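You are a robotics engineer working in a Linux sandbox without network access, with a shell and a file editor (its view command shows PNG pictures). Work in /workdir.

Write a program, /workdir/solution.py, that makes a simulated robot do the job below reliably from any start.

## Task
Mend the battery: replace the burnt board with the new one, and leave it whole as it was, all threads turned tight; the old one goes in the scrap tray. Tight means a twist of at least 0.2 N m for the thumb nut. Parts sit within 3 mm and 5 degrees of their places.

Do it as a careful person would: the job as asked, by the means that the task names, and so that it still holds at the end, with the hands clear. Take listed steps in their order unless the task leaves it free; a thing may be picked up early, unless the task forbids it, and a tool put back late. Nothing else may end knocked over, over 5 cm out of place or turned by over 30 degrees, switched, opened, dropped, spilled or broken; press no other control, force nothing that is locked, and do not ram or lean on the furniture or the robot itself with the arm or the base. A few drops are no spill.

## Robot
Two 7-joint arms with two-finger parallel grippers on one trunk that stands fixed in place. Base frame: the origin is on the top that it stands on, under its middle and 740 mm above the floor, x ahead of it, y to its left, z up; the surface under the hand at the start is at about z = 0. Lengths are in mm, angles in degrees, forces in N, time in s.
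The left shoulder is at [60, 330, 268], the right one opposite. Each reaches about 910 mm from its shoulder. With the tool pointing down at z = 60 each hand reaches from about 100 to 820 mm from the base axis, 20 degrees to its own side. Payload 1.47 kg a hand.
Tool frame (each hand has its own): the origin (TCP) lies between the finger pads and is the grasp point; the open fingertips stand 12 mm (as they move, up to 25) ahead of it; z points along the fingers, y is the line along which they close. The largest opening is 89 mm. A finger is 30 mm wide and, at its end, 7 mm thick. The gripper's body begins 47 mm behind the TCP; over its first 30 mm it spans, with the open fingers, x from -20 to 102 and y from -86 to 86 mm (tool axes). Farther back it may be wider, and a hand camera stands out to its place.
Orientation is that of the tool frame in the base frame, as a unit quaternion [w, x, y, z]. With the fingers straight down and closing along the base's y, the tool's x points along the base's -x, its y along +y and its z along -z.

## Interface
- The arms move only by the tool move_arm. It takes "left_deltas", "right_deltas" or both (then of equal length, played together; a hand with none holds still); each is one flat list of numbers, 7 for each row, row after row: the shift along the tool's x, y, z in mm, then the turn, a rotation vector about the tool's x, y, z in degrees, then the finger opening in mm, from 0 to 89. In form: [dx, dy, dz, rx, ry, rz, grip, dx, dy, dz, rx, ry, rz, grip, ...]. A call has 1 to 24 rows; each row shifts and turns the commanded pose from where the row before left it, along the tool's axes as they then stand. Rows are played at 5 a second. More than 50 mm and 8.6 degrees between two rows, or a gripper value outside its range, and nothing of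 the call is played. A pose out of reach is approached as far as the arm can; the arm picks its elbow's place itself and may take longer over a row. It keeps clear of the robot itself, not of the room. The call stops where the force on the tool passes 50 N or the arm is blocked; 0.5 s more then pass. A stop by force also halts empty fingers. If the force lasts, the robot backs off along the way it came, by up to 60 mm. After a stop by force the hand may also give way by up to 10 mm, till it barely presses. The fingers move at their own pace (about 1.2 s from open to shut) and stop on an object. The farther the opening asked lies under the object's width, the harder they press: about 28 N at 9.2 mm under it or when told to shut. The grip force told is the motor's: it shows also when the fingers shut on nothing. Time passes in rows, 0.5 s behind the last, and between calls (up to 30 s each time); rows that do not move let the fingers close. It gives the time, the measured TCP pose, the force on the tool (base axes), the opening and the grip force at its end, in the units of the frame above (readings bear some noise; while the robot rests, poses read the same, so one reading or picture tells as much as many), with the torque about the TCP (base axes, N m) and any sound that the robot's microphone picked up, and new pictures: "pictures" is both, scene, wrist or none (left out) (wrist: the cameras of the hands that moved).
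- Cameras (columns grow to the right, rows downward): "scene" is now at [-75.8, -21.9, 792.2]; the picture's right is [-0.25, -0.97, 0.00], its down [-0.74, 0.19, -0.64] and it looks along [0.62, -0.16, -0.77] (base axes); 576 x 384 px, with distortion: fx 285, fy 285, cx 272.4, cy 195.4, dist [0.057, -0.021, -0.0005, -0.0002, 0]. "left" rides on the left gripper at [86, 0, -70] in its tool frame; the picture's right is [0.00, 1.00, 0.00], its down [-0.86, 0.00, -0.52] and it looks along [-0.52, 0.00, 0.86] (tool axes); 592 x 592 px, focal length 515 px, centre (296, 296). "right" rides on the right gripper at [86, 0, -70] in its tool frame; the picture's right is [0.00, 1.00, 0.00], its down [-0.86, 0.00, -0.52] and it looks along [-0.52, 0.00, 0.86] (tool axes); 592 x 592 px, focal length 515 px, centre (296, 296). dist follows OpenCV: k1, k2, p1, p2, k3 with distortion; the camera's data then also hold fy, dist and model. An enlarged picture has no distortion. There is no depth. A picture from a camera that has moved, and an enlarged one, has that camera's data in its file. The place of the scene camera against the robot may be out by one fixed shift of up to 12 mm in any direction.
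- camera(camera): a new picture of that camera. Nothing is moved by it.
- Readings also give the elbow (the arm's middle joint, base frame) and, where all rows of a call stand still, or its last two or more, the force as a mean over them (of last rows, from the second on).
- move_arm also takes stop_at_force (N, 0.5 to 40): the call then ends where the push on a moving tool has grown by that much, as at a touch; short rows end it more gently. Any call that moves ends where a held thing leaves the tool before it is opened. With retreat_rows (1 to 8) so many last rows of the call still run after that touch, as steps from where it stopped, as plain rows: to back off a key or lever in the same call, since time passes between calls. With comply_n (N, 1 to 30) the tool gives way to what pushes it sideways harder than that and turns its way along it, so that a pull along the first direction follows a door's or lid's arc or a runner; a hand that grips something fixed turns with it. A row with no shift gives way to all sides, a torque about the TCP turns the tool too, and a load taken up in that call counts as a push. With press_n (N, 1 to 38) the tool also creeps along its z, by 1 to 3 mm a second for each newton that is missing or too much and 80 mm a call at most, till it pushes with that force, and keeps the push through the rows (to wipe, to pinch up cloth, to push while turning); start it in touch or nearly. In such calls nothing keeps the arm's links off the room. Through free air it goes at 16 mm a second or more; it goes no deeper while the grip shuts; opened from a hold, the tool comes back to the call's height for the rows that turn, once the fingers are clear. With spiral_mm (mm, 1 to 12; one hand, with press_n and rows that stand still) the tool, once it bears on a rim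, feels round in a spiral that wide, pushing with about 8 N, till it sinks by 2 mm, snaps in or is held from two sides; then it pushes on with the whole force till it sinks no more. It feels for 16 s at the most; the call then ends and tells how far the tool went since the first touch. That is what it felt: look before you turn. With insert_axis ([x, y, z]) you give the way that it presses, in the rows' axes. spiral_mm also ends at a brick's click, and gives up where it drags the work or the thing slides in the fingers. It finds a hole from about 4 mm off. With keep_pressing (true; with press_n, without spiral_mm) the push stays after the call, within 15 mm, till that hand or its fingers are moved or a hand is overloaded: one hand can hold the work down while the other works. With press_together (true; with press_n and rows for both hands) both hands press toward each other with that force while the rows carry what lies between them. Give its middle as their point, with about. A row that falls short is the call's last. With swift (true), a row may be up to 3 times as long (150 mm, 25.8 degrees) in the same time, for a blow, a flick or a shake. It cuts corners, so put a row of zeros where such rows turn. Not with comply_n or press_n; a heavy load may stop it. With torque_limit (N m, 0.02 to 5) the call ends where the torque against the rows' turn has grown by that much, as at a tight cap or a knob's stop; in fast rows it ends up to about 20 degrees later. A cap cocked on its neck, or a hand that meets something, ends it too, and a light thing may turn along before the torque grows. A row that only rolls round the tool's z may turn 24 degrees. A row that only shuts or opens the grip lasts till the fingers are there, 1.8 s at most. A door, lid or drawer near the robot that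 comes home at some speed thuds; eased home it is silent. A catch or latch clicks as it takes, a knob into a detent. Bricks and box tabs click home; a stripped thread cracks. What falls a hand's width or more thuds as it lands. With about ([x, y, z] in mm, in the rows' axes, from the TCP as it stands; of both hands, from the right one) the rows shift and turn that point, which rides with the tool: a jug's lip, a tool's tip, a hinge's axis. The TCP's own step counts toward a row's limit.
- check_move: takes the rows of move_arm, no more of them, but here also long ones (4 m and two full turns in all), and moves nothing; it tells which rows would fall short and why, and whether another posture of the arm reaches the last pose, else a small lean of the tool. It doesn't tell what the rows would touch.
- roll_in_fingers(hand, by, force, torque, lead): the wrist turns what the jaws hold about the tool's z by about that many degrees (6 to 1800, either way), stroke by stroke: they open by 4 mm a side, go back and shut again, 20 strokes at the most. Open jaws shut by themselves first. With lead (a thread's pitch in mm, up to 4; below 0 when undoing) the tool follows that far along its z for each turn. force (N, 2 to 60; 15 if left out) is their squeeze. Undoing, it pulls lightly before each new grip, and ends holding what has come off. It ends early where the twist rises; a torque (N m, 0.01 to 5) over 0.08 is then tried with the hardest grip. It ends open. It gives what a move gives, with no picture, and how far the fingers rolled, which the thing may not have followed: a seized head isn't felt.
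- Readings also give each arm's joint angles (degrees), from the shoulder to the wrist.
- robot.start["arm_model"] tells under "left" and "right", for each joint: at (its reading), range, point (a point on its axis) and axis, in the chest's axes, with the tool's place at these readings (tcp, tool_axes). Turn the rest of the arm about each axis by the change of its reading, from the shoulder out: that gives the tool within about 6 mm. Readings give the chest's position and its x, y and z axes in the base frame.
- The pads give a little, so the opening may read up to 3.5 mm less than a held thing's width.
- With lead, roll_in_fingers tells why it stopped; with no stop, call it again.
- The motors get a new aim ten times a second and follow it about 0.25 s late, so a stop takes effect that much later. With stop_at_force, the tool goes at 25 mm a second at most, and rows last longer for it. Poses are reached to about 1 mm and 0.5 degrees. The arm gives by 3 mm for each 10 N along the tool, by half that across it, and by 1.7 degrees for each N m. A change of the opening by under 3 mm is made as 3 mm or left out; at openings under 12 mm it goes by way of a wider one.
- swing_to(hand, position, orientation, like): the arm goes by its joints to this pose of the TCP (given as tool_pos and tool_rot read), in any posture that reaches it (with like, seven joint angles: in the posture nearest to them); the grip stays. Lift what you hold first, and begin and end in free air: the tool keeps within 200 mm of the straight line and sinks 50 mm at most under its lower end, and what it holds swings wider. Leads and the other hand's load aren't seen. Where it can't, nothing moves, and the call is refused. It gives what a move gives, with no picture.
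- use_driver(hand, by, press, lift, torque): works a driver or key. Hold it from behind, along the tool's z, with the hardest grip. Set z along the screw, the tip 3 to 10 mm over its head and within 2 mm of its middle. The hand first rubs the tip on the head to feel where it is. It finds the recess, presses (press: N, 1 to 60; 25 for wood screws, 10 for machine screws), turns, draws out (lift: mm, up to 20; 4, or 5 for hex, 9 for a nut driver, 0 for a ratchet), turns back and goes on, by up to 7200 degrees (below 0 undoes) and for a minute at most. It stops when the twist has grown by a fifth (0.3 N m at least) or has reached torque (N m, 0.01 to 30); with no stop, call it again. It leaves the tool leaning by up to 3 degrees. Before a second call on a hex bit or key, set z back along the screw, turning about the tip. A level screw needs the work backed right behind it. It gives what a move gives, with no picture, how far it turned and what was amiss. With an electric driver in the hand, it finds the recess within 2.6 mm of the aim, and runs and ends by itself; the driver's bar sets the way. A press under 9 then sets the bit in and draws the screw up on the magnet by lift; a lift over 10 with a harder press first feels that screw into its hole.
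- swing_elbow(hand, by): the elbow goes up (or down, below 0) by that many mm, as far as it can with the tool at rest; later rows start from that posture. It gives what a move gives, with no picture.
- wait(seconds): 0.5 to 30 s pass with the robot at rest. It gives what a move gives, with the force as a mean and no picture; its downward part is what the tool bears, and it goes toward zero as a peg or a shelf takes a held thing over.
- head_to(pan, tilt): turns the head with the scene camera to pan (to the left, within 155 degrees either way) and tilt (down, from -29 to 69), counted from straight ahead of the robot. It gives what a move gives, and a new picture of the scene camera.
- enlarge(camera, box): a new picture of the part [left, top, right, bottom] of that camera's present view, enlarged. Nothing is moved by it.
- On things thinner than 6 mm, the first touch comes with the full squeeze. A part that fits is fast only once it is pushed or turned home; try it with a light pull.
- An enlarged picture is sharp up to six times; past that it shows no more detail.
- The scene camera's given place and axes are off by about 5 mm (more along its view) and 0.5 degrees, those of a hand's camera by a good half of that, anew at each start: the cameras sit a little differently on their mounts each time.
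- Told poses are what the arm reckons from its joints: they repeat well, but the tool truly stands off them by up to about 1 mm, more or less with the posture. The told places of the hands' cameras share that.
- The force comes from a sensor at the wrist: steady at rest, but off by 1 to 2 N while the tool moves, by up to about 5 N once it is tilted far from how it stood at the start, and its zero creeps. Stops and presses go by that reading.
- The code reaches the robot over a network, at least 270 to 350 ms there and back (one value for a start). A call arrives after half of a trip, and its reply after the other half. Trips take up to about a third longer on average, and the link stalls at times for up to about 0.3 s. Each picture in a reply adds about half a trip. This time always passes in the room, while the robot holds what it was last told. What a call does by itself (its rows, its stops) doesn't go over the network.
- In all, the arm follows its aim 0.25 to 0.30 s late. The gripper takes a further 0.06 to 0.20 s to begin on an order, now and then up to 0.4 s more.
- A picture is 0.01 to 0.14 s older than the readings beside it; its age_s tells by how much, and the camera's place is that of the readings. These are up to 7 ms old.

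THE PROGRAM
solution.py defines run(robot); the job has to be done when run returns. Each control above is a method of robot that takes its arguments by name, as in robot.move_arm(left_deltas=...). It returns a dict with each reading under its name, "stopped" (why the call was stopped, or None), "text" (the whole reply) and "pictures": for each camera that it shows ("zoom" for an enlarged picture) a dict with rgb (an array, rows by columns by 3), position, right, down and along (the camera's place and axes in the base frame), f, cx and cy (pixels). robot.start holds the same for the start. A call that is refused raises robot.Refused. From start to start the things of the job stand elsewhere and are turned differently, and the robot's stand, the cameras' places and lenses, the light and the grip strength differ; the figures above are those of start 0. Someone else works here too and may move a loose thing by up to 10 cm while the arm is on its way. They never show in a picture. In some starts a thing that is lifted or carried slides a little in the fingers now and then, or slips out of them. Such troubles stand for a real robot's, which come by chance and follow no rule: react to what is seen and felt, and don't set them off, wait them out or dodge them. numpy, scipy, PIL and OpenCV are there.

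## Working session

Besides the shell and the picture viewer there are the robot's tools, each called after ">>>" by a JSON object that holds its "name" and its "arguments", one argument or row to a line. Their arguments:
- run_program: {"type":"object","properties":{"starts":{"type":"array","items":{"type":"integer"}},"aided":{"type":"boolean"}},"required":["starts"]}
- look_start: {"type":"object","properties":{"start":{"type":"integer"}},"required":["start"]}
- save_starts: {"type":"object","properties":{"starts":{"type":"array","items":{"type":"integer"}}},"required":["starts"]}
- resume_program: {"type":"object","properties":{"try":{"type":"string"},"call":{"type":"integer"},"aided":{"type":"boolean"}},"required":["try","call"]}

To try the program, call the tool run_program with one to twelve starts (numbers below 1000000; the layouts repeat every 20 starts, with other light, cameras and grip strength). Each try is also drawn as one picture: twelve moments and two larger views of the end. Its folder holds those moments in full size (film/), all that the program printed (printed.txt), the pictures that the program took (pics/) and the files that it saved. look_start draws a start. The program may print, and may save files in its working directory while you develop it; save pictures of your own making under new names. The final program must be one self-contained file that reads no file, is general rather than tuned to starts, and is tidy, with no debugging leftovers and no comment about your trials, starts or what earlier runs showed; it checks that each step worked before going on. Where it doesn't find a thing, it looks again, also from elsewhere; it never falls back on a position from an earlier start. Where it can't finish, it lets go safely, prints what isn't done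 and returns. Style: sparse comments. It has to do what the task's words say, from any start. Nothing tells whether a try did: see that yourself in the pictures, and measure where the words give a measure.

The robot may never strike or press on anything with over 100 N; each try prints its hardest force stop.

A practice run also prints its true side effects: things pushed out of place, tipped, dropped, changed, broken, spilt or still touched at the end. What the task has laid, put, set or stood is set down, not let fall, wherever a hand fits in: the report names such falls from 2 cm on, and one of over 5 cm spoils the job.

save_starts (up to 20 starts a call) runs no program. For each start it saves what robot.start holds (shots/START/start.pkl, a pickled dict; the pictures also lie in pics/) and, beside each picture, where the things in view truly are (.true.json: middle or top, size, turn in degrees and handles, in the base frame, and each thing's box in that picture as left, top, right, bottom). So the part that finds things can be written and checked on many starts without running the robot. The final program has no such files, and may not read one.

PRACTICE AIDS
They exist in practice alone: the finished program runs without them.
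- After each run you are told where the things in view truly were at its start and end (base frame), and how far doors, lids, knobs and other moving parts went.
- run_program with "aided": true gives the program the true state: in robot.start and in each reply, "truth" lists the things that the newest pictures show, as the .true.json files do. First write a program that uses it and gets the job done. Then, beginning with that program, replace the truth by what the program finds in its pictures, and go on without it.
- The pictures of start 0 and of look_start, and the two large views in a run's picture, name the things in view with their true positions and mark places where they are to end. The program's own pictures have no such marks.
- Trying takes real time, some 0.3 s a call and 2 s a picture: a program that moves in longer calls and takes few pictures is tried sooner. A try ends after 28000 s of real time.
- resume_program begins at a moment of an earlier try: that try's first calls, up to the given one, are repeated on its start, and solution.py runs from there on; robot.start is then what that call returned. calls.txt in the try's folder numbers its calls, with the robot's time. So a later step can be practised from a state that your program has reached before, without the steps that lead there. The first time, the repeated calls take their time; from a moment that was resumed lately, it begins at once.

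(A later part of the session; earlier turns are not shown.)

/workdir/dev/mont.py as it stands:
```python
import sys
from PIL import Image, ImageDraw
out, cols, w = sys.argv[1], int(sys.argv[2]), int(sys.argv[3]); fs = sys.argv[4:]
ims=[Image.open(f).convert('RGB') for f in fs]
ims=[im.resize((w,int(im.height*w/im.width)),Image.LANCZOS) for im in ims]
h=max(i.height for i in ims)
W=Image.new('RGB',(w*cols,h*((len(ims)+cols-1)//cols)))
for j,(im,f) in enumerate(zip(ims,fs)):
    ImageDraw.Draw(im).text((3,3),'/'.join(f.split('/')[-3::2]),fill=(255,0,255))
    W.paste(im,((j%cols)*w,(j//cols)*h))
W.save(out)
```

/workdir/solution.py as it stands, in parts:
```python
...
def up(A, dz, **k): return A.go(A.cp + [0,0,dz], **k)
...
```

```bash
cd /workdir; for s in 4 12; do sed -E 's/ F \[.*gap/ gap/; s/(left|right) hand would fall short: //' runs/009_start$s/log.txt | cut -c1-210 | grep -v "^   >>"; done;  python3 dev/mont.py tmp/a.png 3 480 $(ls runs/009_start0/pics/*scene.png | tail -5)
```

```text
left swing | p [329.3 450.  380.1] yaw 0.2 q [-12.5 -34.9  -7.6 122.8  -4.2  91.6 -18.7] gap 88.7 0.0 t 3.5
 [-63.8, 309.9, 538.0]
right elbow | p [ 423.8 -185.6  270.4] yaw 180.0 q [  60.8  -20.2  -34.3  126.4  -11.9   71.  -147.9] gap 88.7 0.0 t 5.0
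right hand out of reach, approached as far as the arm can: row 1 [56.1, -396.8, 558.1]
right swing | p [ 299.8 -100.1  249.8] yaw -0.1 q [ 35.6 -28.    7.1 139.5   3.4  68.4  40.7] gap 88.7 0.0 t 9.7
 [-17.9, -378.0, 550.9]
right [43.0, 207.0, 5] -151.0 0 rel 117 -> row 10, 11, 12, 13, 14 (row 10: the arm would meet the other arm; short by 26.0 mm and 13.0 degrees; no clear posture reaches the last pose from here; it does with the
right [43.0, 207.0, 5] -151.0 20 rel 127 -> row 10, 11, 12, 13, 14 (row 10: the arm would meet the other arm; short by 6.0 mm and 3.0 degrees; no clear posture reaches the last pose from here)
right [43.0, 207.0, 5] -61.0 0 rel -153 -> row 10, 11, 12, 13, 14 (row 10: the arm would meet the other arm; short by 26.0 mm and 4.0 degrees; no clear posture reaches the last pose from here; it does with the 
right [43.0, 207.0, 5] -61.0 20 rel -158 -> row 9, 10, 11, 12, 13, 14 (row 9: the arm would meet the other arm; short by 37.0 mm and 5.0 degrees; no clear posture reaches the last pose from here; it does with t
right [43.0, 207.0, 5] 29.0 0 rel -63 -> row 9, 10, 11, 12, 13, 14 (row 9: the arm would meet the other arm; short by 23.0 mm and 2.0 degrees; no clear posture reaches the last pose from here; it does with the 
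right [43.0, 207.0, 5] 29.0 20 rel -75 -> row 11, 12, 13, 14 (row 11: the arm would meet the other arm; short by 13.0 mm and 1.0 degrees; another posture of the arm reaches the last pose)
right [43.0, 207.0, 5] 119.0 0 rel 27 -> row 9, 10, 11, 12, 13, 14 (row 9: the arm would meet the other arm; short by 25.0 mm and 7.0 degrees; no clear posture reaches the last pose from here; it does with the 
right [43.0, 207.0, 5] 119.0 20 rel 34 -> row 10, 11, 12, 13, 14 (row 10: the arm would meet the other arm; short by 22.0 mm and 7.0 degrees; another posture of the arm reaches the last pose)
right swing | p [ 329.7 -449.7  380.3] yaw 0.1 q [-11.9 -34.7  -7.9 122.6  -4.5  91.7 -18.7] gap 88.7 0.1 t 14.8
left go err [-2.1  0.1 -0.6] 0.36 | p [247.9 120.1 249.4] yaw 0.1 q [  2.2 -49.   34.8 145.4  26.2  79.5  21.6] gap 88.7 0.0 t 17.8
left [43.0, 207.0, 5] -151.0 0 rel -53 -> row 13, 14 (row 13: the arm would meet the robot's body; short by 46.0 mm and 0.0 degrees; no clear posture reaches the last pose from here; it does with the tool turne
left [43.0, 207.0, 5] -151.0 20 rel -113 -> row 10, 11, 12, 13, 14 (row 10: the arm would meet the robot's body; short by 10.0 mm and 6.0 degrees; no clear posture reaches the last pose from here)
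left [43.0, 207.0, 5] -151.0 35 rel -140 -> row 9, 10, 11, 12, 13, 14 (row 9: the arm would meet the robot's body; short by 7.0 mm and 5.0 degrees; no clear posture reaches the last pose from here)
left [43.0, 207.0, 5] -61.0 0 rel 37 -> row 13, 14 (row 13: joint 2, 4 at its end (1 is at the shoulder); short by 21.0 mm and 0.0 degrees; another posture of the arm reaches the last pose)
left [43.0, 207.0, 5] -61.0 20 rel 103 -> row 9, 10, 11, 12, 13, 14 (row 9: the arm would meet the robot's body; short by 22.0 mm and 5.0 degrees; no clear posture reaches the last pose from here; it does with 
left [43.0, 207.0, 5] -61.0 35 rel 142 -> row 7, 8, 9, 10, 11, 12, 13, 14 (row 7: the arm would meet the robot's body; short by 24.0 mm and 6.0 degrees; no clear posture reaches the last pose from here)
left [43.0, 207.0, 5] 29.0 0 rel 127 -> row 10, 11, 12, 13, 14 (row 10: the arm would meet the robot's body; short by 18.0 mm and 2.0 degrees; no clear posture reaches the last pose from here; it does with the 
left [43.0, 207.0, 5] 29.0 20 rel 152 -> every row is in reach
left [43.0, 207.0, 5] 29.0 35 rel 160 -> every row is in reach
left [43.0, 207.0, 5] 119.0 0 rel -143 -> row 10, 11, 12, 13, 14 (row 10: the arm would meet the robot's body; short by 7.0 mm and 7.0 degrees; no clear posture reaches the last pose from here; it does with the
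left [43.0, 207.0, 5] 119.0 20 rel -161 -> every row is in reach
left [43.0, 207.0, 5] 119.0 35 rel -166 -> every row is in reach
left swing | p [329.4 450.3 380.4] yaw 0.3 q [-12.1 -34.8  -7.8 122.6  -4.6  91.8 -18.3] gap 88.8 0.1 t 3.4
 [-63.0, 311.0, 538.2]
right elbow | p [ 255.7 -679.8  300.7] yaw 180.0 q [-93.5 -17.6  28.5 120.6   8.6  75.2 111.6] gap 88.8 0.1 t 4.5
right hand out of reach, approached as far as the arm can: row 1 [88.2, -286.9, 561.0]
right swing | p [299.8 -99.8 249.5] yaw 0.0 q [ 36.3 -28.    6.6 139.6   3.1  68.3  41. ] gap 88.8 0.1 t 8.2
 [-17.0, -380.0, 550.9]
right [49.0, 136.0, 5] -108.0 0 rel 161 -> row 12 (row 12: the arm would meet the other arm; short by 6.0 mm and 4.0 degrees; another posture of the arm reaches the last pose)
right [49.0, 136.0, 5] -108.0 20 rel 164 -> row 10, 11, 12, 13, 14 (row 10: the arm would meet the other arm; short by 12.0 mm and 8.0 degrees; no clear posture reaches the last pose from here; it does with the
right [49.0, 136.0, 5] -18.0 0 rel -109 -> row 12, 13 (row 12: the arm would meet the other arm; short by 28.0 mm and 1.0 degrees; another posture of the arm reaches the last pose)
right [49.0, 136.0, 5] -18.0 20 rel -122 -> row 12 (row 12: the arm would meet the other arm; short by 27.0 mm and 2.0 degrees; another posture of the arm reaches the last pose)
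right [49.0, 136.0, 5] 72.0 0 rel -19 -> row 11, 12, 13, 14 (row 11: the arm would meet the other arm; short by 14.0 mm and 3.0 degrees; another posture of the arm reaches the last pose)
right [49.0, 136.0, 5] 72.0 20 rel -25 -> every row is in reach
right [49.0, 136.0, 5] 162.0 0 rel 71 -> row 12 (row 12: the arm would meet the other arm; short by 17.0 mm and 8.0 degrees; another posture of the arm reaches the last pose)
right [49.0, 136.0, 5] 162.0 20 rel 85 -> every row is in reach
right swing | p [ 329.5 -450.6  379.8] yaw -0.1 q [-11.9 -34.5  -8.  122.5  -4.5  91.9 -18.6] gap 88.8 0.1 t 13.8
left go err [-1.  0.  1.] 0.16 | p [249. 120. 251.] yaw -0.1 q [  2.4 -49.1  34.5 145.4  26.   79.3  21.4] gap 88.8 0.1 t 17.5
left [49.0, 136.0, 5] -108.0 0 rel -15 -> every row is in reach
left [49.0, 136.0, 5] -108.0 20 rel -35 -> row 11, 12, 13, 14 (row 11: joint 2, 4 at its end (1 is at the shoulder); short by 13.0 mm and 6.0 degrees; no clear posture reaches the last pose from here; it does w
left [49.0, 136.0, 5] -108.0 35 rel -98 -> row 8, 9, 10, 11, 12, 13, 14 (row 8: the arm would meet the robot's body; short by 14.0 mm and 7.0 degrees; no clear posture reaches the last pose from here; it does w
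left [49.0, 136.0, 5] -18.0 0 rel 75 -> row 14 (row 14: the arm would meet the robot's body; short by 13.0 mm and 0.0 degrees; another posture of the arm reaches the last pose)
left [49.0, 136.0, 5] -18.0 20 rel 109 -> every row is in reach
left [49.0, 136.0, 5] -18.0 35 rel 128 -> every row is in reach
left [49.0, 136.0, 5] 72.0 0 rel 165 -> row 14 (row 14: joint 4, 7 at its end (1 is at the shoulder); short by 47.0 mm and 0.0 degrees; another posture of the arm reaches the last pose)
left [49.0, 136.0, 5] 72.0 20 rel 171 -> every row is in reach
left [49.0, 136.0, 5] 72.0 35 rel 173 -> row 12, 13, 14 (row 12: the arm would meet the robot's body; short by 19.0 mm and 6.0 degrees; no clear posture reaches the last pose from here; it does with the tool tu
left [49.0, 136.0, 5] 162.0 0 rel -105 -> every row is in reach
left [49.0, 136.0, 5] 162.0 20 rel -131 -> every row is in reach
left [49.0, 136.0, 5] 162.0 35 rel -142 -> every row is in reach
```

View /workdir/tmp/a.png

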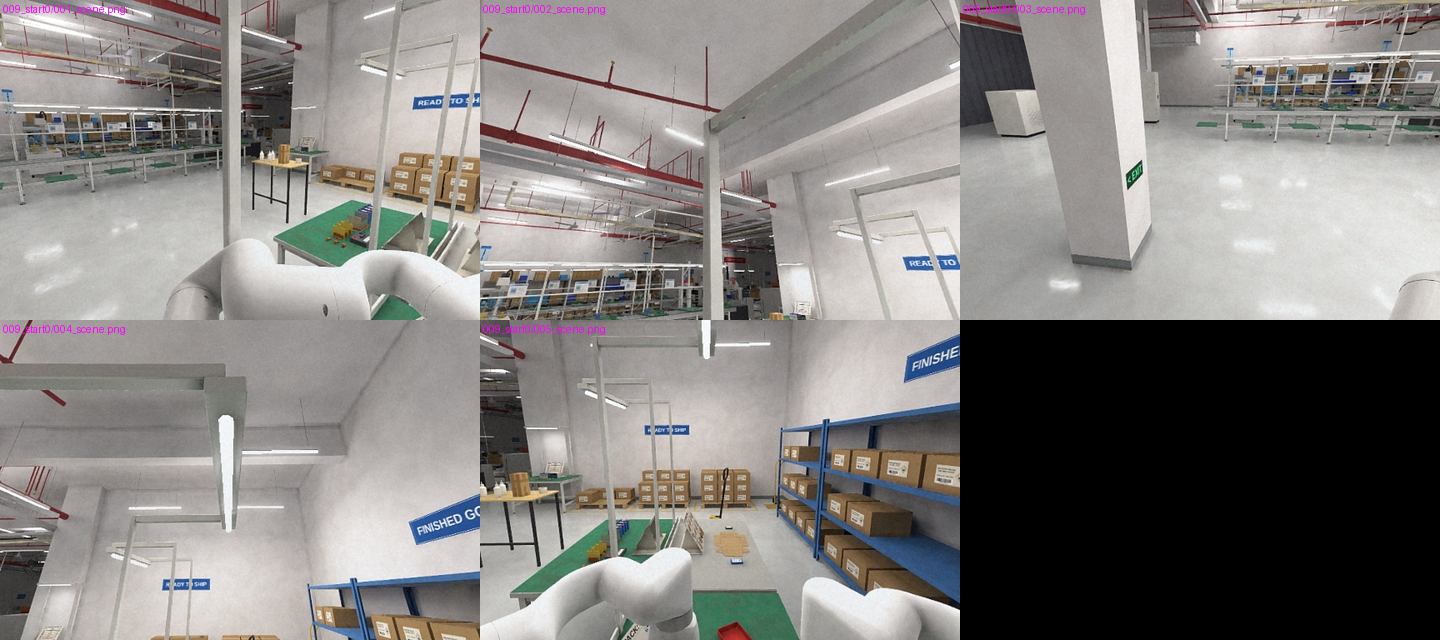

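```bash
cd /workdir
cat > dev/a_geom.py <<'EOF'
"""Replace the burnt board of the scooter pack and close the pack again."""
import itertools

import cv2
import numpy as np
from scipy.optimize import least_squares
from scipy.spatial.transform import Rotation

X, Y, Z = np.eye(3)


class Trouble(Exception):
    """A step cannot be finished."""


class Slipped(Trouble):
    """The held thing has left the fingers."""


# ---------------------------------------------------------------- geometry

def pose(p=(0, 0, 0), turn=(0, 0, 0)):
    """Rigid transform from a shift in mm and a rotation vector in degrees."""
    T = np.eye(4)
    T[:3, :3] = Rotation.from_rotvec(np.array(turn, float), degrees=True).as_matrix()
    T[:3, 3] = p
    return T


def flat(x, y, z, yaw):
    return pose((x, y, z), (0, 0, yaw))


def inv(T):
    return np.linalg.inv(T)


def apply(T, points):
    return np.asarray(points) @ T[:3, :3].T + T[:3, 3]


def raised(T, dz):
    return pose((0, 0, dz)) @ T


def at_height(T, z):
    return raised(T, z - T[2, 3])


def turn_of(T):
    return Rotation.from_matrix(T[:3, :3]).as_rotvec(degrees=True)


def yaw_of(T):
    return np.degrees(np.arctan2(T[1, 0], T[0, 0]))


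def tilt_of(T):
    return np.degrees(np.arccos(min(1.0, abs(T[2, 2]))))


def wrap(angle):
    return (angle + 180) % 360 - 180


def norm(v):
    return np.linalg.norm(v, axis=-1)


def unit(v):
    return v / norm(v)[..., None]


def apart(A, B):
    """Distance and angle between two poses."""
    D = inv(A) @ B
    return norm(D[:3, 3]), norm(turn_of(D))


def line(A, B, step=40.0, turn=8.0):
    """Poses on the straight way from A (left out) to B."""
    spin = turn_of(inv(A) @ B)
    n = int(max(1, np.ceil(norm(B[:3, 3] - A[:3, 3]) / step), np.ceil(norm(spin) / turn)))
    poses = []
    for t in np.arange(1, n + 1) / n:
        T = A @ pose(turn=spin * t)
        T[:3, 3] = A[:3, 3] + t * (B[:3, 3] - A[:3, 3])
        poses.append(T)
    return poses


def lattice(xs, ys, zs):
    return np.array(list(itertools.product(xs, ys, zs)), float)
EOF
cat > dev/b_arm.py <<'EOF'


# ---------------------------------------------------------------- arms

TIP = 24.5            # fingertips ahead of the TCP at a narrow opening
FINGER_HALF = 15.0
WRIST_BACK, WRIST_OFFSET = 247.0, 76.0
REACH = (140.0, 643.0)  # shoulder to wrist centre
DOWN = pose(turn=(180, 0, 0))


def grip_pose(turn, height, lean=0.0):
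    """Tool pose in a thing's frame, with the fingers' lowest edge at this height."""
    corner = FINGER_HALF * np.sin(np.radians(lean))
    return (pose(turn=(0, 0, turn)) @ pose((corner, 0, height + abs(corner))) @ DOWN
            @ pose(turn=(0, lean, 0)) @ pose((0, 0, -TIP)))


class Arm:
    def __init__(self, robot, side):
        self.robot, self.side = robot, side
        self.sign = 1 if side == "left" else -1
        self.shoulder = np.add(robot.start["chest position"], robot.start["arm_model"][side]["point"][0])
        self.mount = np.eye(4)
        self.read(robot.start)
        self.aim, self.opening = self.tool, min(self.gap, 89.0)

    def read(self, reply):
        w, x, y, z = reply[self.side + "_tool_rot"]
        self.tool = pose(reply[self.side + "_tool_pos"], Rotation.from_quat([x, y, z, w]).as_rotvec(degrees=True))
        self.force = np.array(reply[self.side + "_force"])
        self.twist = reply[self.side + "_moment"][2]
        self.gap = reply[self.side + "_finger_gap"]
        self.joints = reply[self.side + "_joint angles"]
        self.text = reply["text"]

    def outward(self, p, axis):
        v = p - WRIST_BACK * axis - self.shoulder
        return unit(v - (v @ axis) * axis)

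    def wrist(self, T):
        return T[:3, 3] - WRIST_BACK * T[:3, 2] - WRIST_OFFSET * self.outward(T[:3, 3], T[:3, 2])

    def stretch(self, T):
        return norm(self.wrist(T) - self.shoulder)

    def roll(self, T):
        """Angle of the last joint about the tool's z, with the elbow up."""
        out = self.outward(T[:3, 3], T[:3, 2])
        return np.degrees(np.arctan2(np.cross(out, T[:3, 0]) @ T[:3, 2], out @ T[:3, 0]))

    def present_roll(self):
        joint = -self.sign * self.joints[6]
        return joint + wrap(self.roll(self.aim) - joint)

    def posed(self, p, roll, axis=-Z):
        p = np.asarray(p, float)
        out = self.outward(p, axis)
        T = pose(p)
        T[:3, :3] = np.column_stack([out, np.cross(axis, out), axis])
        return T @ pose(turn=(0, 0, roll))

    def rows(self, poses):
        rows, last = [], self.aim
        for T in poses:
            D = inv(last) @ T
            rows += [*D[:3, 3], *turn_of(D), self.opening]
            last = T
        return {self.side + "_deltas": [round(float(v), 4) for v in rows]}

    def can_follow(self, poses):
        picks = np.unique(np.linspace(0, len(poses) - 1, 24).round().astype(int))
        try:
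            return "fall short" not in self.robot.check_move(**self.rows([poses[i] for i in picks]))["text"]
        except self.robot.Refused:
            return False

    def play(self, poses, **options):
        """Follow the poses, one a row. Returns why the arm stopped early, or None."""
        for i in range(0, len(poses), 24):
            part = poses[i:i + 24]
            reply = self.robot.move_arm(**self.rows(part), **options)
            self.read(reply)
            stopped = reply["stopped"]
            if not stopped and "out of reach" in self.text and apart(self.tool, part[-1])[0] > 4:
                stopped = "out of reach"
            if stopped:
                self.aim = self.tool
                return stopped
            self.aim = part[-1]
        return None

    def go(self, T, step=40.0, **options):
        return self.play(line(self.aim, T, step), **options)

    def rest(self, rows=2):
        return self.play([self.aim] * rows)

    def fingers(self, opening):
        self.opening = opening
        return self.rest(1)

    def align(self, T):
        """Reach T as exactly as the arm can. For free air only."""
        stopped = self.play(line(self.aim, T, 20.0) + [T, T])
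        for _ in range(3):
            off, turned = apart(self.tool, T)
            if stopped or (off < 0.3 and turned < 0.25):
                break
            self.aim = self.tool
            stopped = self.play(line(self.aim, T) + [T, T])
        return stopped

    def spin(self, by, step=22.0, **options):
        n = int(np.ceil(abs(by) / step))
        return self.play([self.aim @ pose(turn=(0, 0, by * i / n)) for i in range(1, n + 1)], **options)

    def sweep(self, start, roll, goal, bend):
        """Free-air way that keeps the last joint within its range; bend 1 circles the shoulder."""
        a, b = start[:3, 3] - self.shoulder, goal[:3, 3] - self.shoulder
        bearing = np.arctan2(a[1], a[0])
        swing = np.radians(wrap(np.degrees(np.arctan2(b[1], b[0]) - bearing)))
        poses, last = [], start
        for t in np.linspace(0, 1, 9)[1:]:
            straight = a + t * (b - a)
            radius, angle = (1 - t) * norm(a[:2]) + t * norm(b[:2]), bearing + t * swing
            circling = np.array([radius * np.cos(angle), radius * np.sin(angle), straight[2]])
            T = self.posed(self.shoulder + straight + bend * (circling - straight),
                           (1 - t) * roll + t * self.roll(goal), unit((1 - t) * start[:3, 2] + t * goal[:3, 2]))
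            poses += line(last, T, 35.0)
            last = T
        return poses
EOF
cat > dev/spy.py <<'EOF'


_log = open("log.txt", "w")
np.set_printoptions(precision=2, suppress=True, linewidth=250)
def log(*a): _log.write(" ".join(str(x) for x in a) + "\n"); _log.flush()
class Spy:
    def __init__(s, robot):
        s._r = robot; s.start = robot.start; s.Refused = robot.Refused; s.n = 0; s.truth = robot.start.get("truth", []); s.last = None
    def __getattr__(s, name):
        def call(**k):
            s.n += 1
            r = getattr(s._r, name)(**k)
            s.truth = r.get("truth", s.truth)
            side = "left" if ("left_deltas" in k or k.get("hand") == "left" or k.get("camera") == "left") else "right"
            opts = {a: b for a, b in k.items() if "deltas" not in a and a != "hand"}
            extra = " / ".join(l for l in r["text"].split("\n") if not l.startswith(("left_", "right_", "chest", "head pan", "clock", "left joints", "right joints", "stops so far")))
            extra = extra.replace("; the commanded pose now lies on the row's line, as far along as the tool got", "").replace("the force on the tool changed by as much as was asked", "TOUCH")
            t = ""
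            if side + "_tool_pos" in r and name != "camera":
                w, x, y, z = r[side + "_tool_rot"]; R = Rotation.from_quat([x, y, z, w]).as_matrix()
                d = k.get(side + "_deltas", [])
                t = "t%.0f n%d g%s p%s yaw%.1f tilt%.1f q%s F%s Mz%.2f gap%.1f/%.0f" % (r["clock"], len(d) // 7, d[-1] if d else "", r[side + "_tool_pos"], np.degrees(np.arctan2(R[1, 0], R[0, 0])), tilt_of(R), [int(v) for v in r[side + "_joint angles"]], r[side + "_force"], r[side + "_moment"][2], r[side + "_finger_gap"], r[side + "_grip_force"])
            log("#%d %s %s %s %s %s" % (s.n, name[:5], side[0].upper(), opts or "", t.replace(", ", ","), extra[:260]))
            cur = {str((x["name"][:7], x["centre"], x["yaw"], x["tilt"])).replace(" ", "").replace(".0", "").replace("'", "") for x in s.truth if "centre" in x}
            if s.last is not None and cur - s.last: log("      T", *sorted(cur - s.last))
            s.last = cur if s.last is None else cur | {c for c in s.last if c[:8] not in {d[:8] for d in cur}}
            return r
        return call
EOF
cat > dev/p7.py <<'EOF'

def run(robot):
    robot = Spy(robot)
    L, R = Arm(robot, "left"), Arm(robot, "right")
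    def tr(A, T, z=150):
        if A.aim[2,3] < z: A.go(at_height(A.aim, z))
        H = at_height(T, max(z, T[2,3]))
        A.play(A.sweep(A.aim, A.present_roll(), H, 0.5))
        A.align(T)
    def cam(A): robot.camera(camera=A.side)
    def dn(x, y, z, yaw): return flat(x, y, z, yaw) @ DOWN
    tr(L, L.posed([330, 450, 380], 0), 380)
    R.opening = 89
    for yaw, z in ((-45, 260), (-45, 170), (45, 170), (135, 170), (90, 200)):
        tr(R, dn(260, -70, z, yaw), z); cam(R)
    spots = [(370, -200), (370, -260)]
    for xy, spot in zip([(260, -140), (260, 0)], spots):
        R.opening = 38
        S = R.posed([*xy, 98.5], 100)
        tr(R, raised(S, 25)); cam(R); R.align(S)
        for i in range(14):
            R.fingers(15)
            if i == 0:
                for k in range(5): R.spin(-2)
                R.spin(-190)
            else: R.spin(-200)
            R.go(raised(R.aim, .55))
            if i >= 10:
                R.play([raised(R.aim, 2.0)] * 3)
                if R.force[2] > -2.5: break
                R.go(raised(R.aim, -2))
            R.fingers(35); R.spin(200)
        cam(R); R.go(raised(R.aim, 25)); cam(R)
        tr(R, dn(*spot, 35, 45)); R.go(dn(*spot, 20, 45), step=1.5, stop_at_force=4); R.fingers(38)
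        R.align(dn(*spot, 70, 45)); cam(R)
    R.opening = 30
    tr(R, dn(260, -70, 130, 90)); cam(R); R.align(dn(260, -70, 98.5, 90)); R.fingers(0); cam(R)
    R.go(raised(R.aim, 15), step=4)
    tr(R, dn(380, -20, 40, 90), 130); cam(R); R.go(dn(380, -20, 20, 90), step=1.5, stop_at_force=4); R.fingers(30)
    R.align(dn(380, -20, 90, 90)); cam(R)
    tr(R, dn(260, -70, 120, 90)); cam(R); R.opening = 31
    R.go(dn(260, -70, 90, 90)); R.go(dn(260, -70, 70, 90), step=1.5, stop_at_force=4); cam(R)
    R.align(dn(260, -70, 78.5, 90)); R.fingers(8); cam(R)
    for k in range(5): R.play([raised(R.aim, 2.0)] * 3)
    R.go(raised(R.aim, 20), step=4); cam(R)
    tr(R, dn(223, -388, 45, 76), 130); cam(R); R.go(dn(223, -388, 20, 76), step=1.5, stop_at_force=4); R.fingers(31)
    R.align(dn(223, -388, 150, 76)); cam(R)
    for yaw in (90, 0, -90):
        tr(R, dn(260, -70, 110, yaw)); cam(R)
    R.opening = 89
    for yaw, z in ((42, 150), (42, 70)):
        tr(R, dn(197, 228, z, yaw)); cam(R)
    R.fingers(34); R.align(dn(197, 228, 28.5, 42)); R.fingers(8); cam(R)
    tr(R, dn(260, -70, 100, -90), 130); cam(R)
    R.go(dn(260, -70, 70, -90), step=1.5, stop_at_force=4); R.rest(); cam(R); R.fingers(31)
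    R.align(dn(260, -70, 120, -90)); cam(R)
    tr(R, dn(380, -20, 90, 90)); R.align(dn(380, -20, 30.5, 90)); R.fingers(0); cam(R)
    tr(R, dn(260, -70, 115, 90), 130); cam(R); R.go(dn(260, -70, 90, 90), step=1.5, stop_at_force=4); R.rest(); R.fingers(30)
    R.align(dn(260, -70, 140, 90)); cam(R)
    R.opening = 38
    tr(R, dn(*spots[0], 70, 45)); cam(R); R.align(dn(*spots[0], 26.5, 45)); R.fingers(15); cam(R)
    S = R.posed([260, -140, 112], -100)
    tr(R, S, 130); cam(R)
EOF
cat dev/a_geom.py dev/b_arm.py dev/spy.py dev/p7.py > solution.py
```

```text
(no output)
```

>>> {"name": "run_program", "arguments": {
  "starts": [3],
  "aided": true
}}

```text
start 3: the program ran to its end; ended at 627 s after 365 calls; force stops 1, the hardest at 53 N; side effects: rp nut2 is still touched; picture: runs/010_start3/film.png
truly, at the start (base frame, mm): new board middle [197.0, 228.0, 8.0], turned 42.0 degrees; service hatch middle [260.0, -70.0, 79.0], turned -90.0 degrees; thumb nut middle [260.0, 0.0, 79.0], turned -90.0 degrees; thumb nut middle [260.0, -140.0, 79.0], turned -90.0 degrees; scrap top [223.0, -388.0, 4.0], turned -104.0 degrees; leaflet middle [554.0, -131.0, 133.0], turned -102.0 degrees; scooter pack middle [260.0, -40.0, 44.0], turned -90.0 degrees; scrap tray middle [223.0, -388.0, 15.0], turned -104.0 degrees
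truly, at the end (base frame, mm): service hatch middle [260.0, -70.0, 79.0], turned -90.0 degrees; thumb nut middle [370.0, -259.0, 8.0], turned -168.0 degrees; thumb nut middle [260.0, -140.0, 93.0], turned -55.0 degrees; burnt board middle [223.0, -389.0, 12.0], turned -104.0 degrees; scrap top [223.0, -388.0, 4.0], turned -104.0 degrees; scooter pack middle [260.0, -40.0, 44.0], turned -90.0 degrees; scrap tray middle [223.0, -388.0, 15.0], turned -104.0 degrees; leaflet middle [554.0, -131.0, 133.0], turned -102.0 degrees
```

```bash
cd /workdir; L=runs/010_start3/log.txt; grep -n "" $L | sed -E 's/^[0-9]+://; s/ q\[[^]]*\]//; s/ tilt0\.[0-9]//' > tmp/l.txt; sed -n '1,8p' tmp/l.txt | cut -c1-150; grep -E "^#(2[6-9]|3[0-9]) " tmp/l.txt | cut -c1-130; echo ...; grep -E "TOUCH|stopped|click|thud|crack|left the|sound" tmp/l.txt | cut -c1-260
```

```text
#1 move_ L  t1 n1 g88.9 p[381.4,88.3,379.7] yaw180.0 F[-0.2,-0.3,0.2] Mz0.00 gap88.9/0 
#2 move_ L  t7 n24 g88.9 p[360.6,368.8,379.7] yaw-28.2 F[0.0,-0.1,0.1] Mz-0.01 gap88.9/0 
#3 move_ L  t9 n8 g88.9 p[329.8,450.2,379.7] yaw24.1 F[0.0,0.0,0.2] Mz0.00 gap88.9/0 
#4 move_ L  t11 n3 g88.9 p[329.9,450.1,379.8] yaw23.9 F[-0.1,0.0,0.2] Mz0.00 gap88.9/0 
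#5 move_ R  t16 n24 g89.0 p[318.2,-119.1,262.7] yaw10.4 F[-0.2,-0.3,0.7] Mz0.00 gap88.9/0 
#6 move_ R  t19 n8 g89.0 p[259.9,-69.9,260.0] yaw-45.2 F[0.0,-0.4,0.1] Mz0.00 gap88.9/0 
#7 move_ R  t20 n3 g89.0 p[259.9,-69.8,260.0] yaw-45.1 F[0.3,-0.3,-0.2] Mz0.00 gap88.9/0 
#8 camer R {'camera': 'right'}  taken
#26 camer R {'camera': 'right'}  taken
#27 move_ R  t51 n1 g89.0 p[259.5,-69.8,200.8] yaw135.0 F[0.0,-0.5,0.5] Mz0.00 gap88.9/0 
#28 move_ R  t54 n8 g89.0 p[260.3,-69.8,200.4] yaw90.3 F[-0.2,0.1,-0.2] Mz0.00 gap88.9/0 
#29 move_ R  t55 n3 g89.0 p[260.0,-69.6,200.4] yaw90.3 F[-0.3,0.1,0.0] Mz-0.01 gap88.9/0 
#30 move_ R  t57 n3 g89.0 p[260.0,-70.5,200.3] yaw89.7 F[-0.2,-0.1,0.0] Mz0.00 gap88.9/0 
#31 move_ R  t58 n3 g89.0 p[260.3,-69.4,200.1] yaw90.2 F[-0.2,-0.3,0.3] Mz0.00 gap88.9/0 
#32 move_ R  t60 n3 g89.0 p[259.9,-70.6,199.9] yaw90.2 F[0.2,-0.5,-0.4] Mz0.00 gap88.9/0 
#33 camer R {'camera': 'right'}  taken
#34 move_ R  t66 n24 g38.0 p[260.1,-140.2,149.2] yaw-56.5 F[-0.3,-0.4,0.0] Mz0.01 gap38.5/0 
#35 move_ R  t68 n4 g38.0 p[260.0,-140.1,122.8] yaw-56.4 F[-0.5,-0.2,0.0] Mz0.00 gap38.5/0 
#36 move_ R  t69 n3 g38.0 p[259.9,-140.2,122.7] yaw-56.4 F[-0.4,-0.2,-0.1] Mz0.00 gap38.5/0 
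#37 move_ R  t70 n3 g38.0 p[260.0,-140.0,123.8] yaw-56.9 F[0.2,-0.4,-0.1] Mz0.00 gap38.5/0 
#38 move_ R  t72 n3 g38.0 p[259.8,-139.9,123.8] yaw-56.4 F[-0.1,-0.1,0.4] Mz0.00 gap38.5/0 
#39 camer R {'camera': 'right'}  taken
...
#110 move_ R {'stop_at_force': 4} t205 n10 g15.0 p[370.3,-199.7,26.4] yaw45.0 F[0.0,-0.5,0.6] Mz0.01 gap25.2/25 stopped in row 8 (right hand): TOUCH
#193 move_ R {'stop_at_force': 4} t353 n10 g15.0 p[369.8,-259.6,26.9] yaw44.6 F[-0.2,-0.3,0.6] Mz0.01 gap25.9/28 stopped in row 7 (right hand): TOUCH
#221 move_ R {'stop_at_force': 4} t395 n14 g0.0 p[380.1,-19.9,30.6] yaw90.5 F[0.0,-0.5,0.3] Mz-0.02 gap11.9/28 stopped in row 10 (right hand): TOUCH
#236 move_ R {'stop_at_force': 4} t416 n14 g31.0 p[260.4,-70.1,84.9] yaw90.0 F[0.1,-0.6,0.5] Mz0.00 gap29.9/0 stopped in row 6 (right hand): TOUCH
#241 move_ R  t422 n3 g31.0 p[263.9,-69.3,84.3] yaw89.4 tilt1.2 F[-1.3,-1.9,3.9] Mz-0.04 gap29.9/0 stopped in row 3 (right hand): the force on the tool passed its limit at 53 N (the readings are from after the stop); the commanded pose is now the measured one
#258 move_ R {'stop_at_force': 4} t448 n17 g8.0 p[224.0,-388.1,38.5] yaw76.0 F[-0.2,-0.4,0.3] Mz0.02 gap18.0/24 stopped in row 7 (right hand): TOUCH
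#310 move_ R {'stop_at_force': 4} t540 n20 g8.0 p[260.4,-69.8,78.6] yaw-90.0 F[0.0,-0.7,0.9] Mz0.01 gap18.0/24 stopped in row 16 (right hand): TOUCH
#338 move_ R {'stop_at_force': 4} t586 n17 g0.0 p[259.8,-70.2,97.5] yaw90.2 F[-0.3,-0.6,0.9] Mz0.00 gap11.9/28 stopped in row 14 (right hand): TOUCH
```

```bash
cd /workdir; awk '/^#(23[4-9]|24[0-9]|25[0-1]|30[89]|31[0-5]) /{p=1} /^#(252|316) /{p=0} p' tmp/l.txt | cut -c1-125; ls runs/010_start3/pics/*right.png | sed 's/.*\///; s/_right.png//' | tr '\n' ' '; grep camer tmp/l.txt | cut -d' ' -f1 | tr '\n' ' '; grep -E "^#(4[4-9]|5[0-2]) " tmp/l.txt | cut -c1-110;  python3 dev/mont.py tmp/a.png 4 400 $(ls runs/010_start3/pics/*right.png | sed -n '20,23p;29,32p')
```

```text
#234 camer R {'camera': 'right'}  taken
      T (burntb,[260,-70,58],-90,0)
#235 move_ R  t414 n1 g31.0 p[260.2,-70.3,88.9] yaw90.0 F[-0.1,-0.6,0.0] Mz0.01 gap29.9/0 
#236 move_ R {'stop_at_force': 4} t416 n14 g31.0 p[260.4,-70.1,84.9] yaw90.0 F[0.1,-0.6,0.5] Mz0.00 gap29.9/0 stopped in row 
#237 camer R {'camera': 'right'}  taken
#238 move_ R  t418 n3 g31.0 p[261.1,-69.7,84.6] yaw89.9 F[-2.5,-4.9,13.7] Mz-0.09 gap29.9/0 
#239 move_ R  t420 n3 g31.0 p[262.5,-69.3,84.4] yaw89.4 tilt1.1 F[-1.4,-10.5,26.9] Mz-0.21 gap31.0/1 
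#240 move_ R  t421 n3 g31.0 p[263.2,-69.4,84.5] yaw89.4 F[1.3,-13.6,38.9] Mz-0.35 gap31.7/3 
#241 move_ R  t422 n3 g31.0 p[263.9,-69.3,84.3] yaw89.4 tilt1.2 F[-1.3,-1.9,3.9] Mz-0.04 gap29.9/0 stopped in row 3 (right ha
#242 move_ R  t424 n1 g8.0 p[261.2,-69.4,84.3] yaw89.8 F[-7.6,-1.1,5.7] Mz0.15 gap18.0/24 
      T (burntb,[261,-70,58],-90,0) (scooter,[261,-40,44],-90,0)
#243 camer R {'camera': 'right'}  taken
#244 move_ R  t426 n3 g8.0 p[261.3,-69.9,84.5] yaw89.8 F[-6.0,1.2,-1.3] Mz0.13 gap18.0/24 
      T (burntb,[261,-71,58],-90,0)
#245 move_ R  t428 n3 g8.0 p[261.2,-69.8,85.2] yaw89.8 F[-5.9,0.4,-1.8] Mz0.13 gap18.0/24 
      T (burntb,[261,-71,59],-90,0)
#246 move_ R  t429 n3 g8.0 p[261.2,-69.8,88.3] yaw89.8 F[-5.8,0.4,-1.6] Mz0.15 gap18.0/23 
      T (burntb,[261,-71,62],-90,0)
#247 move_ R  t430 n3 g8.0 p[261.1,-69.8,89.8] yaw89.8 F[-5.5,0.6,-1.7] Mz0.14 gap18.0/24 
      T (burntb,[261,-71,63],-90,0)
#248 move_ R  t432 n3 g8.0 p[262.9,-69.3,93.4] yaw89.6 F[-2.1,-0.3,-0.3] Mz0.11 gap18.0/24 
      T (burntb,[263,-70,67],-90,0)
#249 move_ R  t434 n5 g8.0 p[263.7,-69.2,113.9] yaw89.4 tilt1.1 F[-0.2,-0.8,-0.2] Mz0.01 gap18.0/25 
      T (burntb,[264,-70,88],-90,0)
#250 camer R {'camera': 'right'}  taken
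#251 move_ R  t435 n1 g8.0 p[264.1,-69.8,130.2] yaw89.4 F[-0.6,-0.4,-0.2] Mz0.01 gap18.0/24 
      T (burntb,[265,-70,104],-90,0)
#308 move_ R  t536 n3 g8.0 p[260.0,-69.6,99.5] yaw-90.0 F[0.0,-0.7,-0.4] Mz0.01 gap18.0/25 
      T (newboa,[260,-70,79],-90,0)
#309 camer R {'camera': 'right'}  taken
#310 move_ R {'stop_at_force': 4} t540 n20 g8.0 p[260.4,-69.8,78.6] yaw-90.0 F[0.0,-0.7,0.9] Mz0.01 gap18.0/24 stopped in row
      T (newboa,[261,-70,58],-90,0)
#311 move_ R  t542 n2 g8.0 p[260.5,-69.8,78.6] yaw-90.0 F[0.0,-1.1,0.7] Mz0.00 gap18.0/24 
#312 camer R {'camera': 'right'}  taken
#313 move_ R  t544 n1 g31.0 p[260.2,-69.6,78.7] yaw-90.0 F[0.9,-0.7,-0.7] Mz0.00 gap30.2/0 
      T (newboa,[260,-70,58],-90,0) (scooter,[260,-40,44],-90,0)
#314 move_ R  t546 n5 g31.0 p[259.5,-69.5,120.2] yaw-89.8 F[-0.1,-0.7,0.1] Mz0.01 gap31.3/0 
#315 move_ R  t547 n3 g31.0 p[259.6,-69.7,120.0] yaw-89.9 F[-0.1,-0.8,0.1] Mz0.00 gap31.0/0 
000 010 018 025 033 041 049 128 130 140 148 219 222 236 243 250 258 266 273 276 283 290 298 303 310 317 324 332 338 346 353 356 363 375 383 391 399 405 412 #8 #14 #20 #26 #33 #39 #103 #105 #113 #120 #184 #186 #199 #206 #212 #220 #227 #234 #237 #243 #250 #257 #262 #268 #275 #282 #289 #295 #302 #309 #312 #318 #330 #337 #345 #352 #358 #365 #44 move_ R  t80 n1 g15.0 p[260.1,-140.2,98.3] yaw-56.6 F[0.2,-0.2,0.2] Mz-0.02 gap25.9/25 
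#45 move_ R  t81 n1 g15.0 p[260.1,-140.2,98.0] yaw-54.6 F[-0.1,-0.2,0.0] Mz-0.05 gap25.6/26 
#46 move_ R  t82 n1 g15.0 p[260.1,-140.2,97.8] yaw-52.8 F[0.4,-0.4,0.5] Mz-0.03 gap25.6/25 
#47 move_ R  t83 n1 g15.0 p[259.9,-140.4,97.5] yaw-50.6 F[-0.1,-0.6,-0.2] Mz-0.04 gap25.6/25 
#48 move_ R  t84 n1 g15.0 p[260.1,-140.6,97.4] yaw-48.8 F[1.4,-0.1,-0.2] Mz-0.07 gap25.2/25 
#49 move_ R  t86 n1 g15.0 p[260.1,-140.7,97.4] yaw-46.7 F[1.5,0.2,-1.4] Mz-0.09 gap25.2/25 
#50 move_ R  t88 n9 g15.0 p[259.3,-139.9,98.2] yaw143.6 F[-3.1,0.7,0.4] Mz-0.03 gap25.2/24 
#51 move_ R  t90 n1 g15.0 p[259.3,-139.9,98.2] yaw143.6 F[-2.0,2.8,-3.0] Mz-0.01 gap24.8/25 
#52 move_ R  t92 n1 g35.0 p[259.1,-140.0,96.9] yaw143.3 F[-0.1,-0.6,0.1] Mz0.00 gap35.3/0 
```

View /workdir/tmp/a.png

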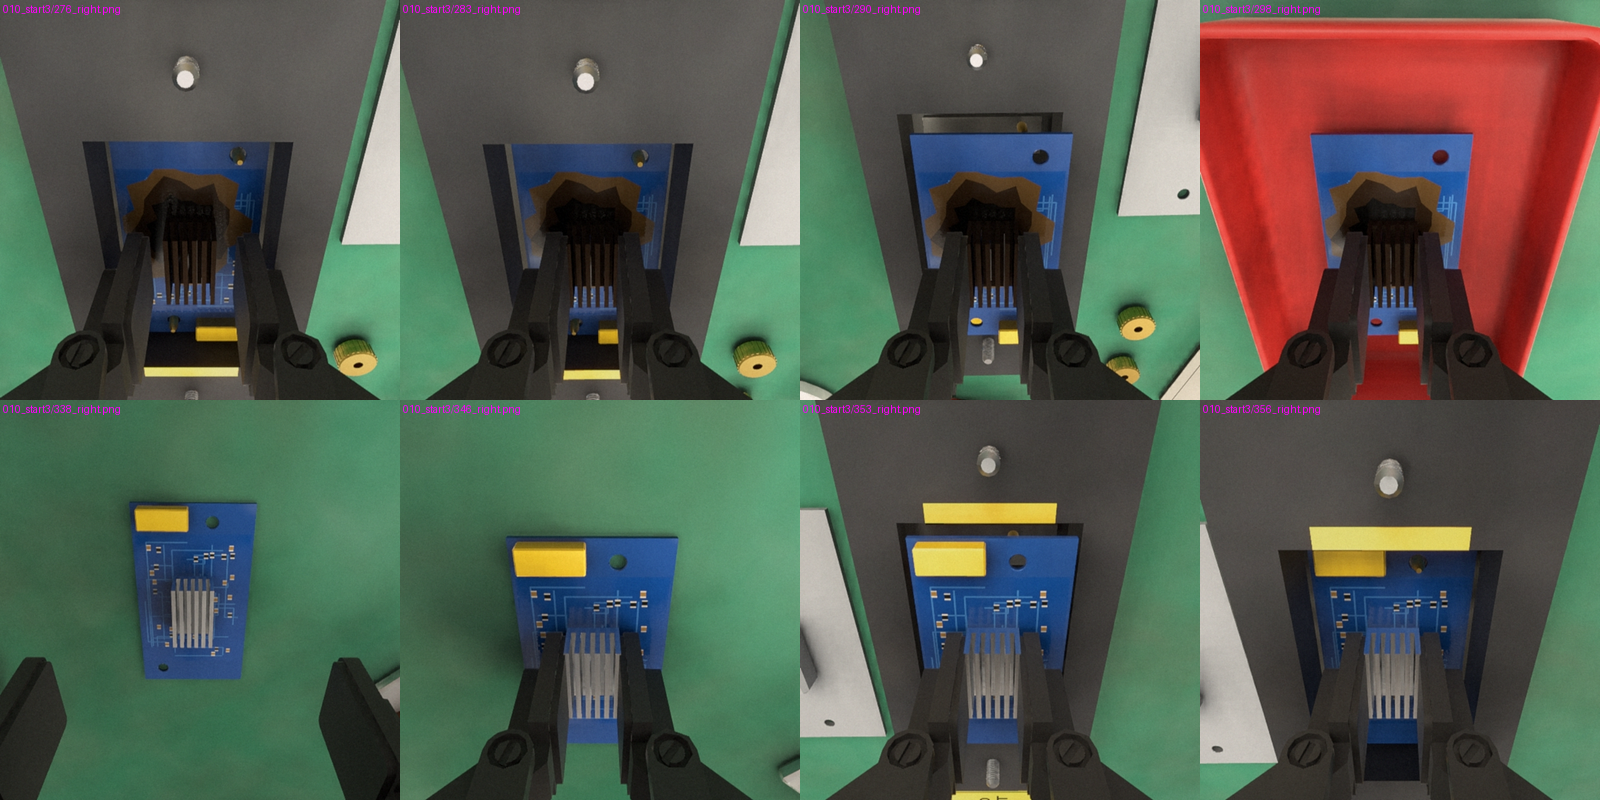

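```bash
cd /workdir
python3 - <<'EOF'
s=open('dev/b_arm.py').read()
s=s.replace('''    def rows(self, poses):
        rows, last = [], self.aim
        for T in poses:
            D = inv(last) @ T
            rows += [*D[:3, 3], *turn_of(D), self.opening]
''','''    def rows(self, poses, openings=None):
        rows, last = [], self.aim
        for T, opening in zip(poses, openings or itertools.repeat(self.opening)):
            D = inv(last) @ T
            rows += [*D[:3, 3], *turn_of(D), opening]
''')
s=s.replace('''    def play(self, poses, **options):''','''    def play(self, poses, openings=None, **options):''')
s=s.replace('''self.robot.move_arm(**self.rows(part), **options)
            self.read(reply)
''','''self.robot.move_arm(**self.rows(part, openings and openings[i:]), **options)
            self.read(reply)
            if openings:
                self.opening = openings[i + len(part) - 1]
''')
open('dev/b_arm.py','w').write(s)
EOF
cat > dev/p8.py <<'EOF'

def run(robot):
    robot = Spy(robot)
    L, R = Arm(robot, "left"), Arm(robot, "right")
    def tr(A, T, z=150):
        H = at_height(T, max(z, T[2,3]))
        A.play(A.sweep(A.aim, A.present_roll(), H, 0.5) + line(H, T) + [T])
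    def cam(A): robot.camera(camera=A.side)
    tr(L, L.posed([330, 450, 380], 0), 380)
    R.opening = 38
    xy = [t["centre"][:2] for t in robot.truth if t["name"] == "thumb nut"]; xy.sort(key=lambda p: p[1]); xy = xy[0]
    at = lambda z, roll, dx=0: R.posed([xy[0] + dx, xy[1], z], roll)
    tr(R, at(99, 120))
    z = 99
    for i in range(14):
        back = [at(z, -120), at(z, -120)] + [at(z, -120 + 24 * k * .999) for k in range(1, 11)] if i else []
        fwd = [at(z, 119.76 - 24 * k * .999) for k in range(11)] + [at(z + 2.6, -120)]
        R.play(back + fwd, ([15] + [35] * 11 if i else []) + [15] * 12)
        z += 0.667
        if R.force[2] > -2.5: break
    R.go(at(120, -120)); cam(R)
    for dx in (2.0, 1.2, 0):
        R.play([at(112, -120, dx)] * 3)
        R.go(at(100, -120, dx), step=1.0, stop_at_force=4); R.rest(); cam(R)
        if dx: R.go(raised(R.aim, 8))
    z = R.tool[2, 3] - 1.0
    for i in range(14):
        R.play([at(z, -120)] * 2, [15, 15])
        st = R.play([at(z, -120 + 24 * k * .999) for k in range(1, 11)], torque_limit=0.15)
        if st: break
        if i < 3:
            R.play([at(z + 2.5, 119.76)] * 3); R.go(at(z, 119.76))
        z -= 0.667
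        R.play([at(z + .667, 119.76 - 24 * k * .999) for k in range(11)], [35] * 11)
    R.rest()
    for k in range(12): R.spin(4); 
    R.fingers(35); R.spin(-60); R.fingers(0)
    for k in range(6): R.spin(8); 
    R.fingers(35); R.spin(-60); R.fingers(15)
    for k in range(10): R.spin(-2); 
    R.fingers(35); R.go(raised(R.aim, 40))
EOF
cat dev/a_geom.py dev/b_arm.py dev/spy.py dev/p8.py > solution.py
```

```text
(no output)
```

>>> {"name": "run_program", "arguments": {
  "starts": [23,42],
  "aided": true
}}

```text
start 23: the program ran to its end; ended at 243 s after 102 calls; force stops 0; side effects: none; picture: runs/011_start23/film.png
truly, at the start (base frame, mm): new board middle [197.0, 228.0, 8.0], turned 42.0 degrees; service hatch middle [260.0, -70.0, 79.0], turned -90.0 degrees; thumb nut middle [260.0, 0.0, 79.0], turned -90.0 degrees; thumb nut middle [260.0, -140.0, 79.0], turned -90.0 degrees; scrap top [223.0, -388.0, 4.0], turned -104.0 degrees; scooter pack middle [260.0, -40.0, 44.0], turned -90.0 degrees; leaflet middle [554.0, -131.0, 133.0], turned -102.0 degrees; scrap tray middle [223.0, -388.0, 15.0], turned -104.0 degrees
truly, at the end (base frame, mm): new board middle [197.0, 228.0, 8.0], turned 42.0 degrees; service hatch middle [260.0, -70.0, 78.0], turned -90.0 degrees; thumb nut middle [260.0, 0.0, 79.0], turned -90.0 degrees; thumb nut middle [260.0, -140.0, 79.0], turned 103.0 degrees; scrap top [223.0, -388.0, 4.0], turned -104.0 degrees; scooter pack middle [260.0, -40.0, 44.0], turned -90.0 degrees; scrap tray middle [223.0, -388.0, 15.0], turned -104.0 degrees; leaflet middle [554.0, -131.0, 133.0], turned -102.0 degrees

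start 42: the program ran to its end; ended at 234 s after 102 calls; force stops 0; side effects: none; picture: runs/011_start42/film.png
truly, at the start (base frame, mm): new board middle [170.0, 247.0, 8.0], turned 87.0 degrees; service hatch middle [260.0, -70.0, 79.0], turned -90.0 degrees; thumb nut middle [260.0, 0.0, 79.0], turned -90.0 degrees; thumb nut middle [260.0, -140.0, 79.0], turned -90.0 degrees; scrap top [327.0, -346.0, 4.0], turned -123.0 degrees; leaflet middle [555.0, -210.0, 133.0], turned -84.0 degrees; scrap tray middle [327.0, -346.0, 15.0], turned -123.0 degrees; scooter pack middle [260.0, -40.0, 44.0], turned -90.0 degrees
truly, at the end (base frame, mm): new board middle [170.0, 247.0, 8.0], turned 87.0 degrees; service hatch middle [260.0, -70.0, 79.0], turned -90.0 degrees; thumb nut middle [260.0, 0.0, 79.0], turned -90.0 degrees; thumb nut middle [261.0, -140.0, 80.0], turned 108.0 degrees; scrap top [327.0, -346.0, 4.0], turned -123.0 degrees; scooter pack middle [260.0, -40.0, 44.0], turned -90.0 degrees; scrap tray middle [327.0, -346.0, 15.0], turned -123.0 degrees; leaflet middle [555.0, -210.0, 133.0], turned -84.0 degrees
```

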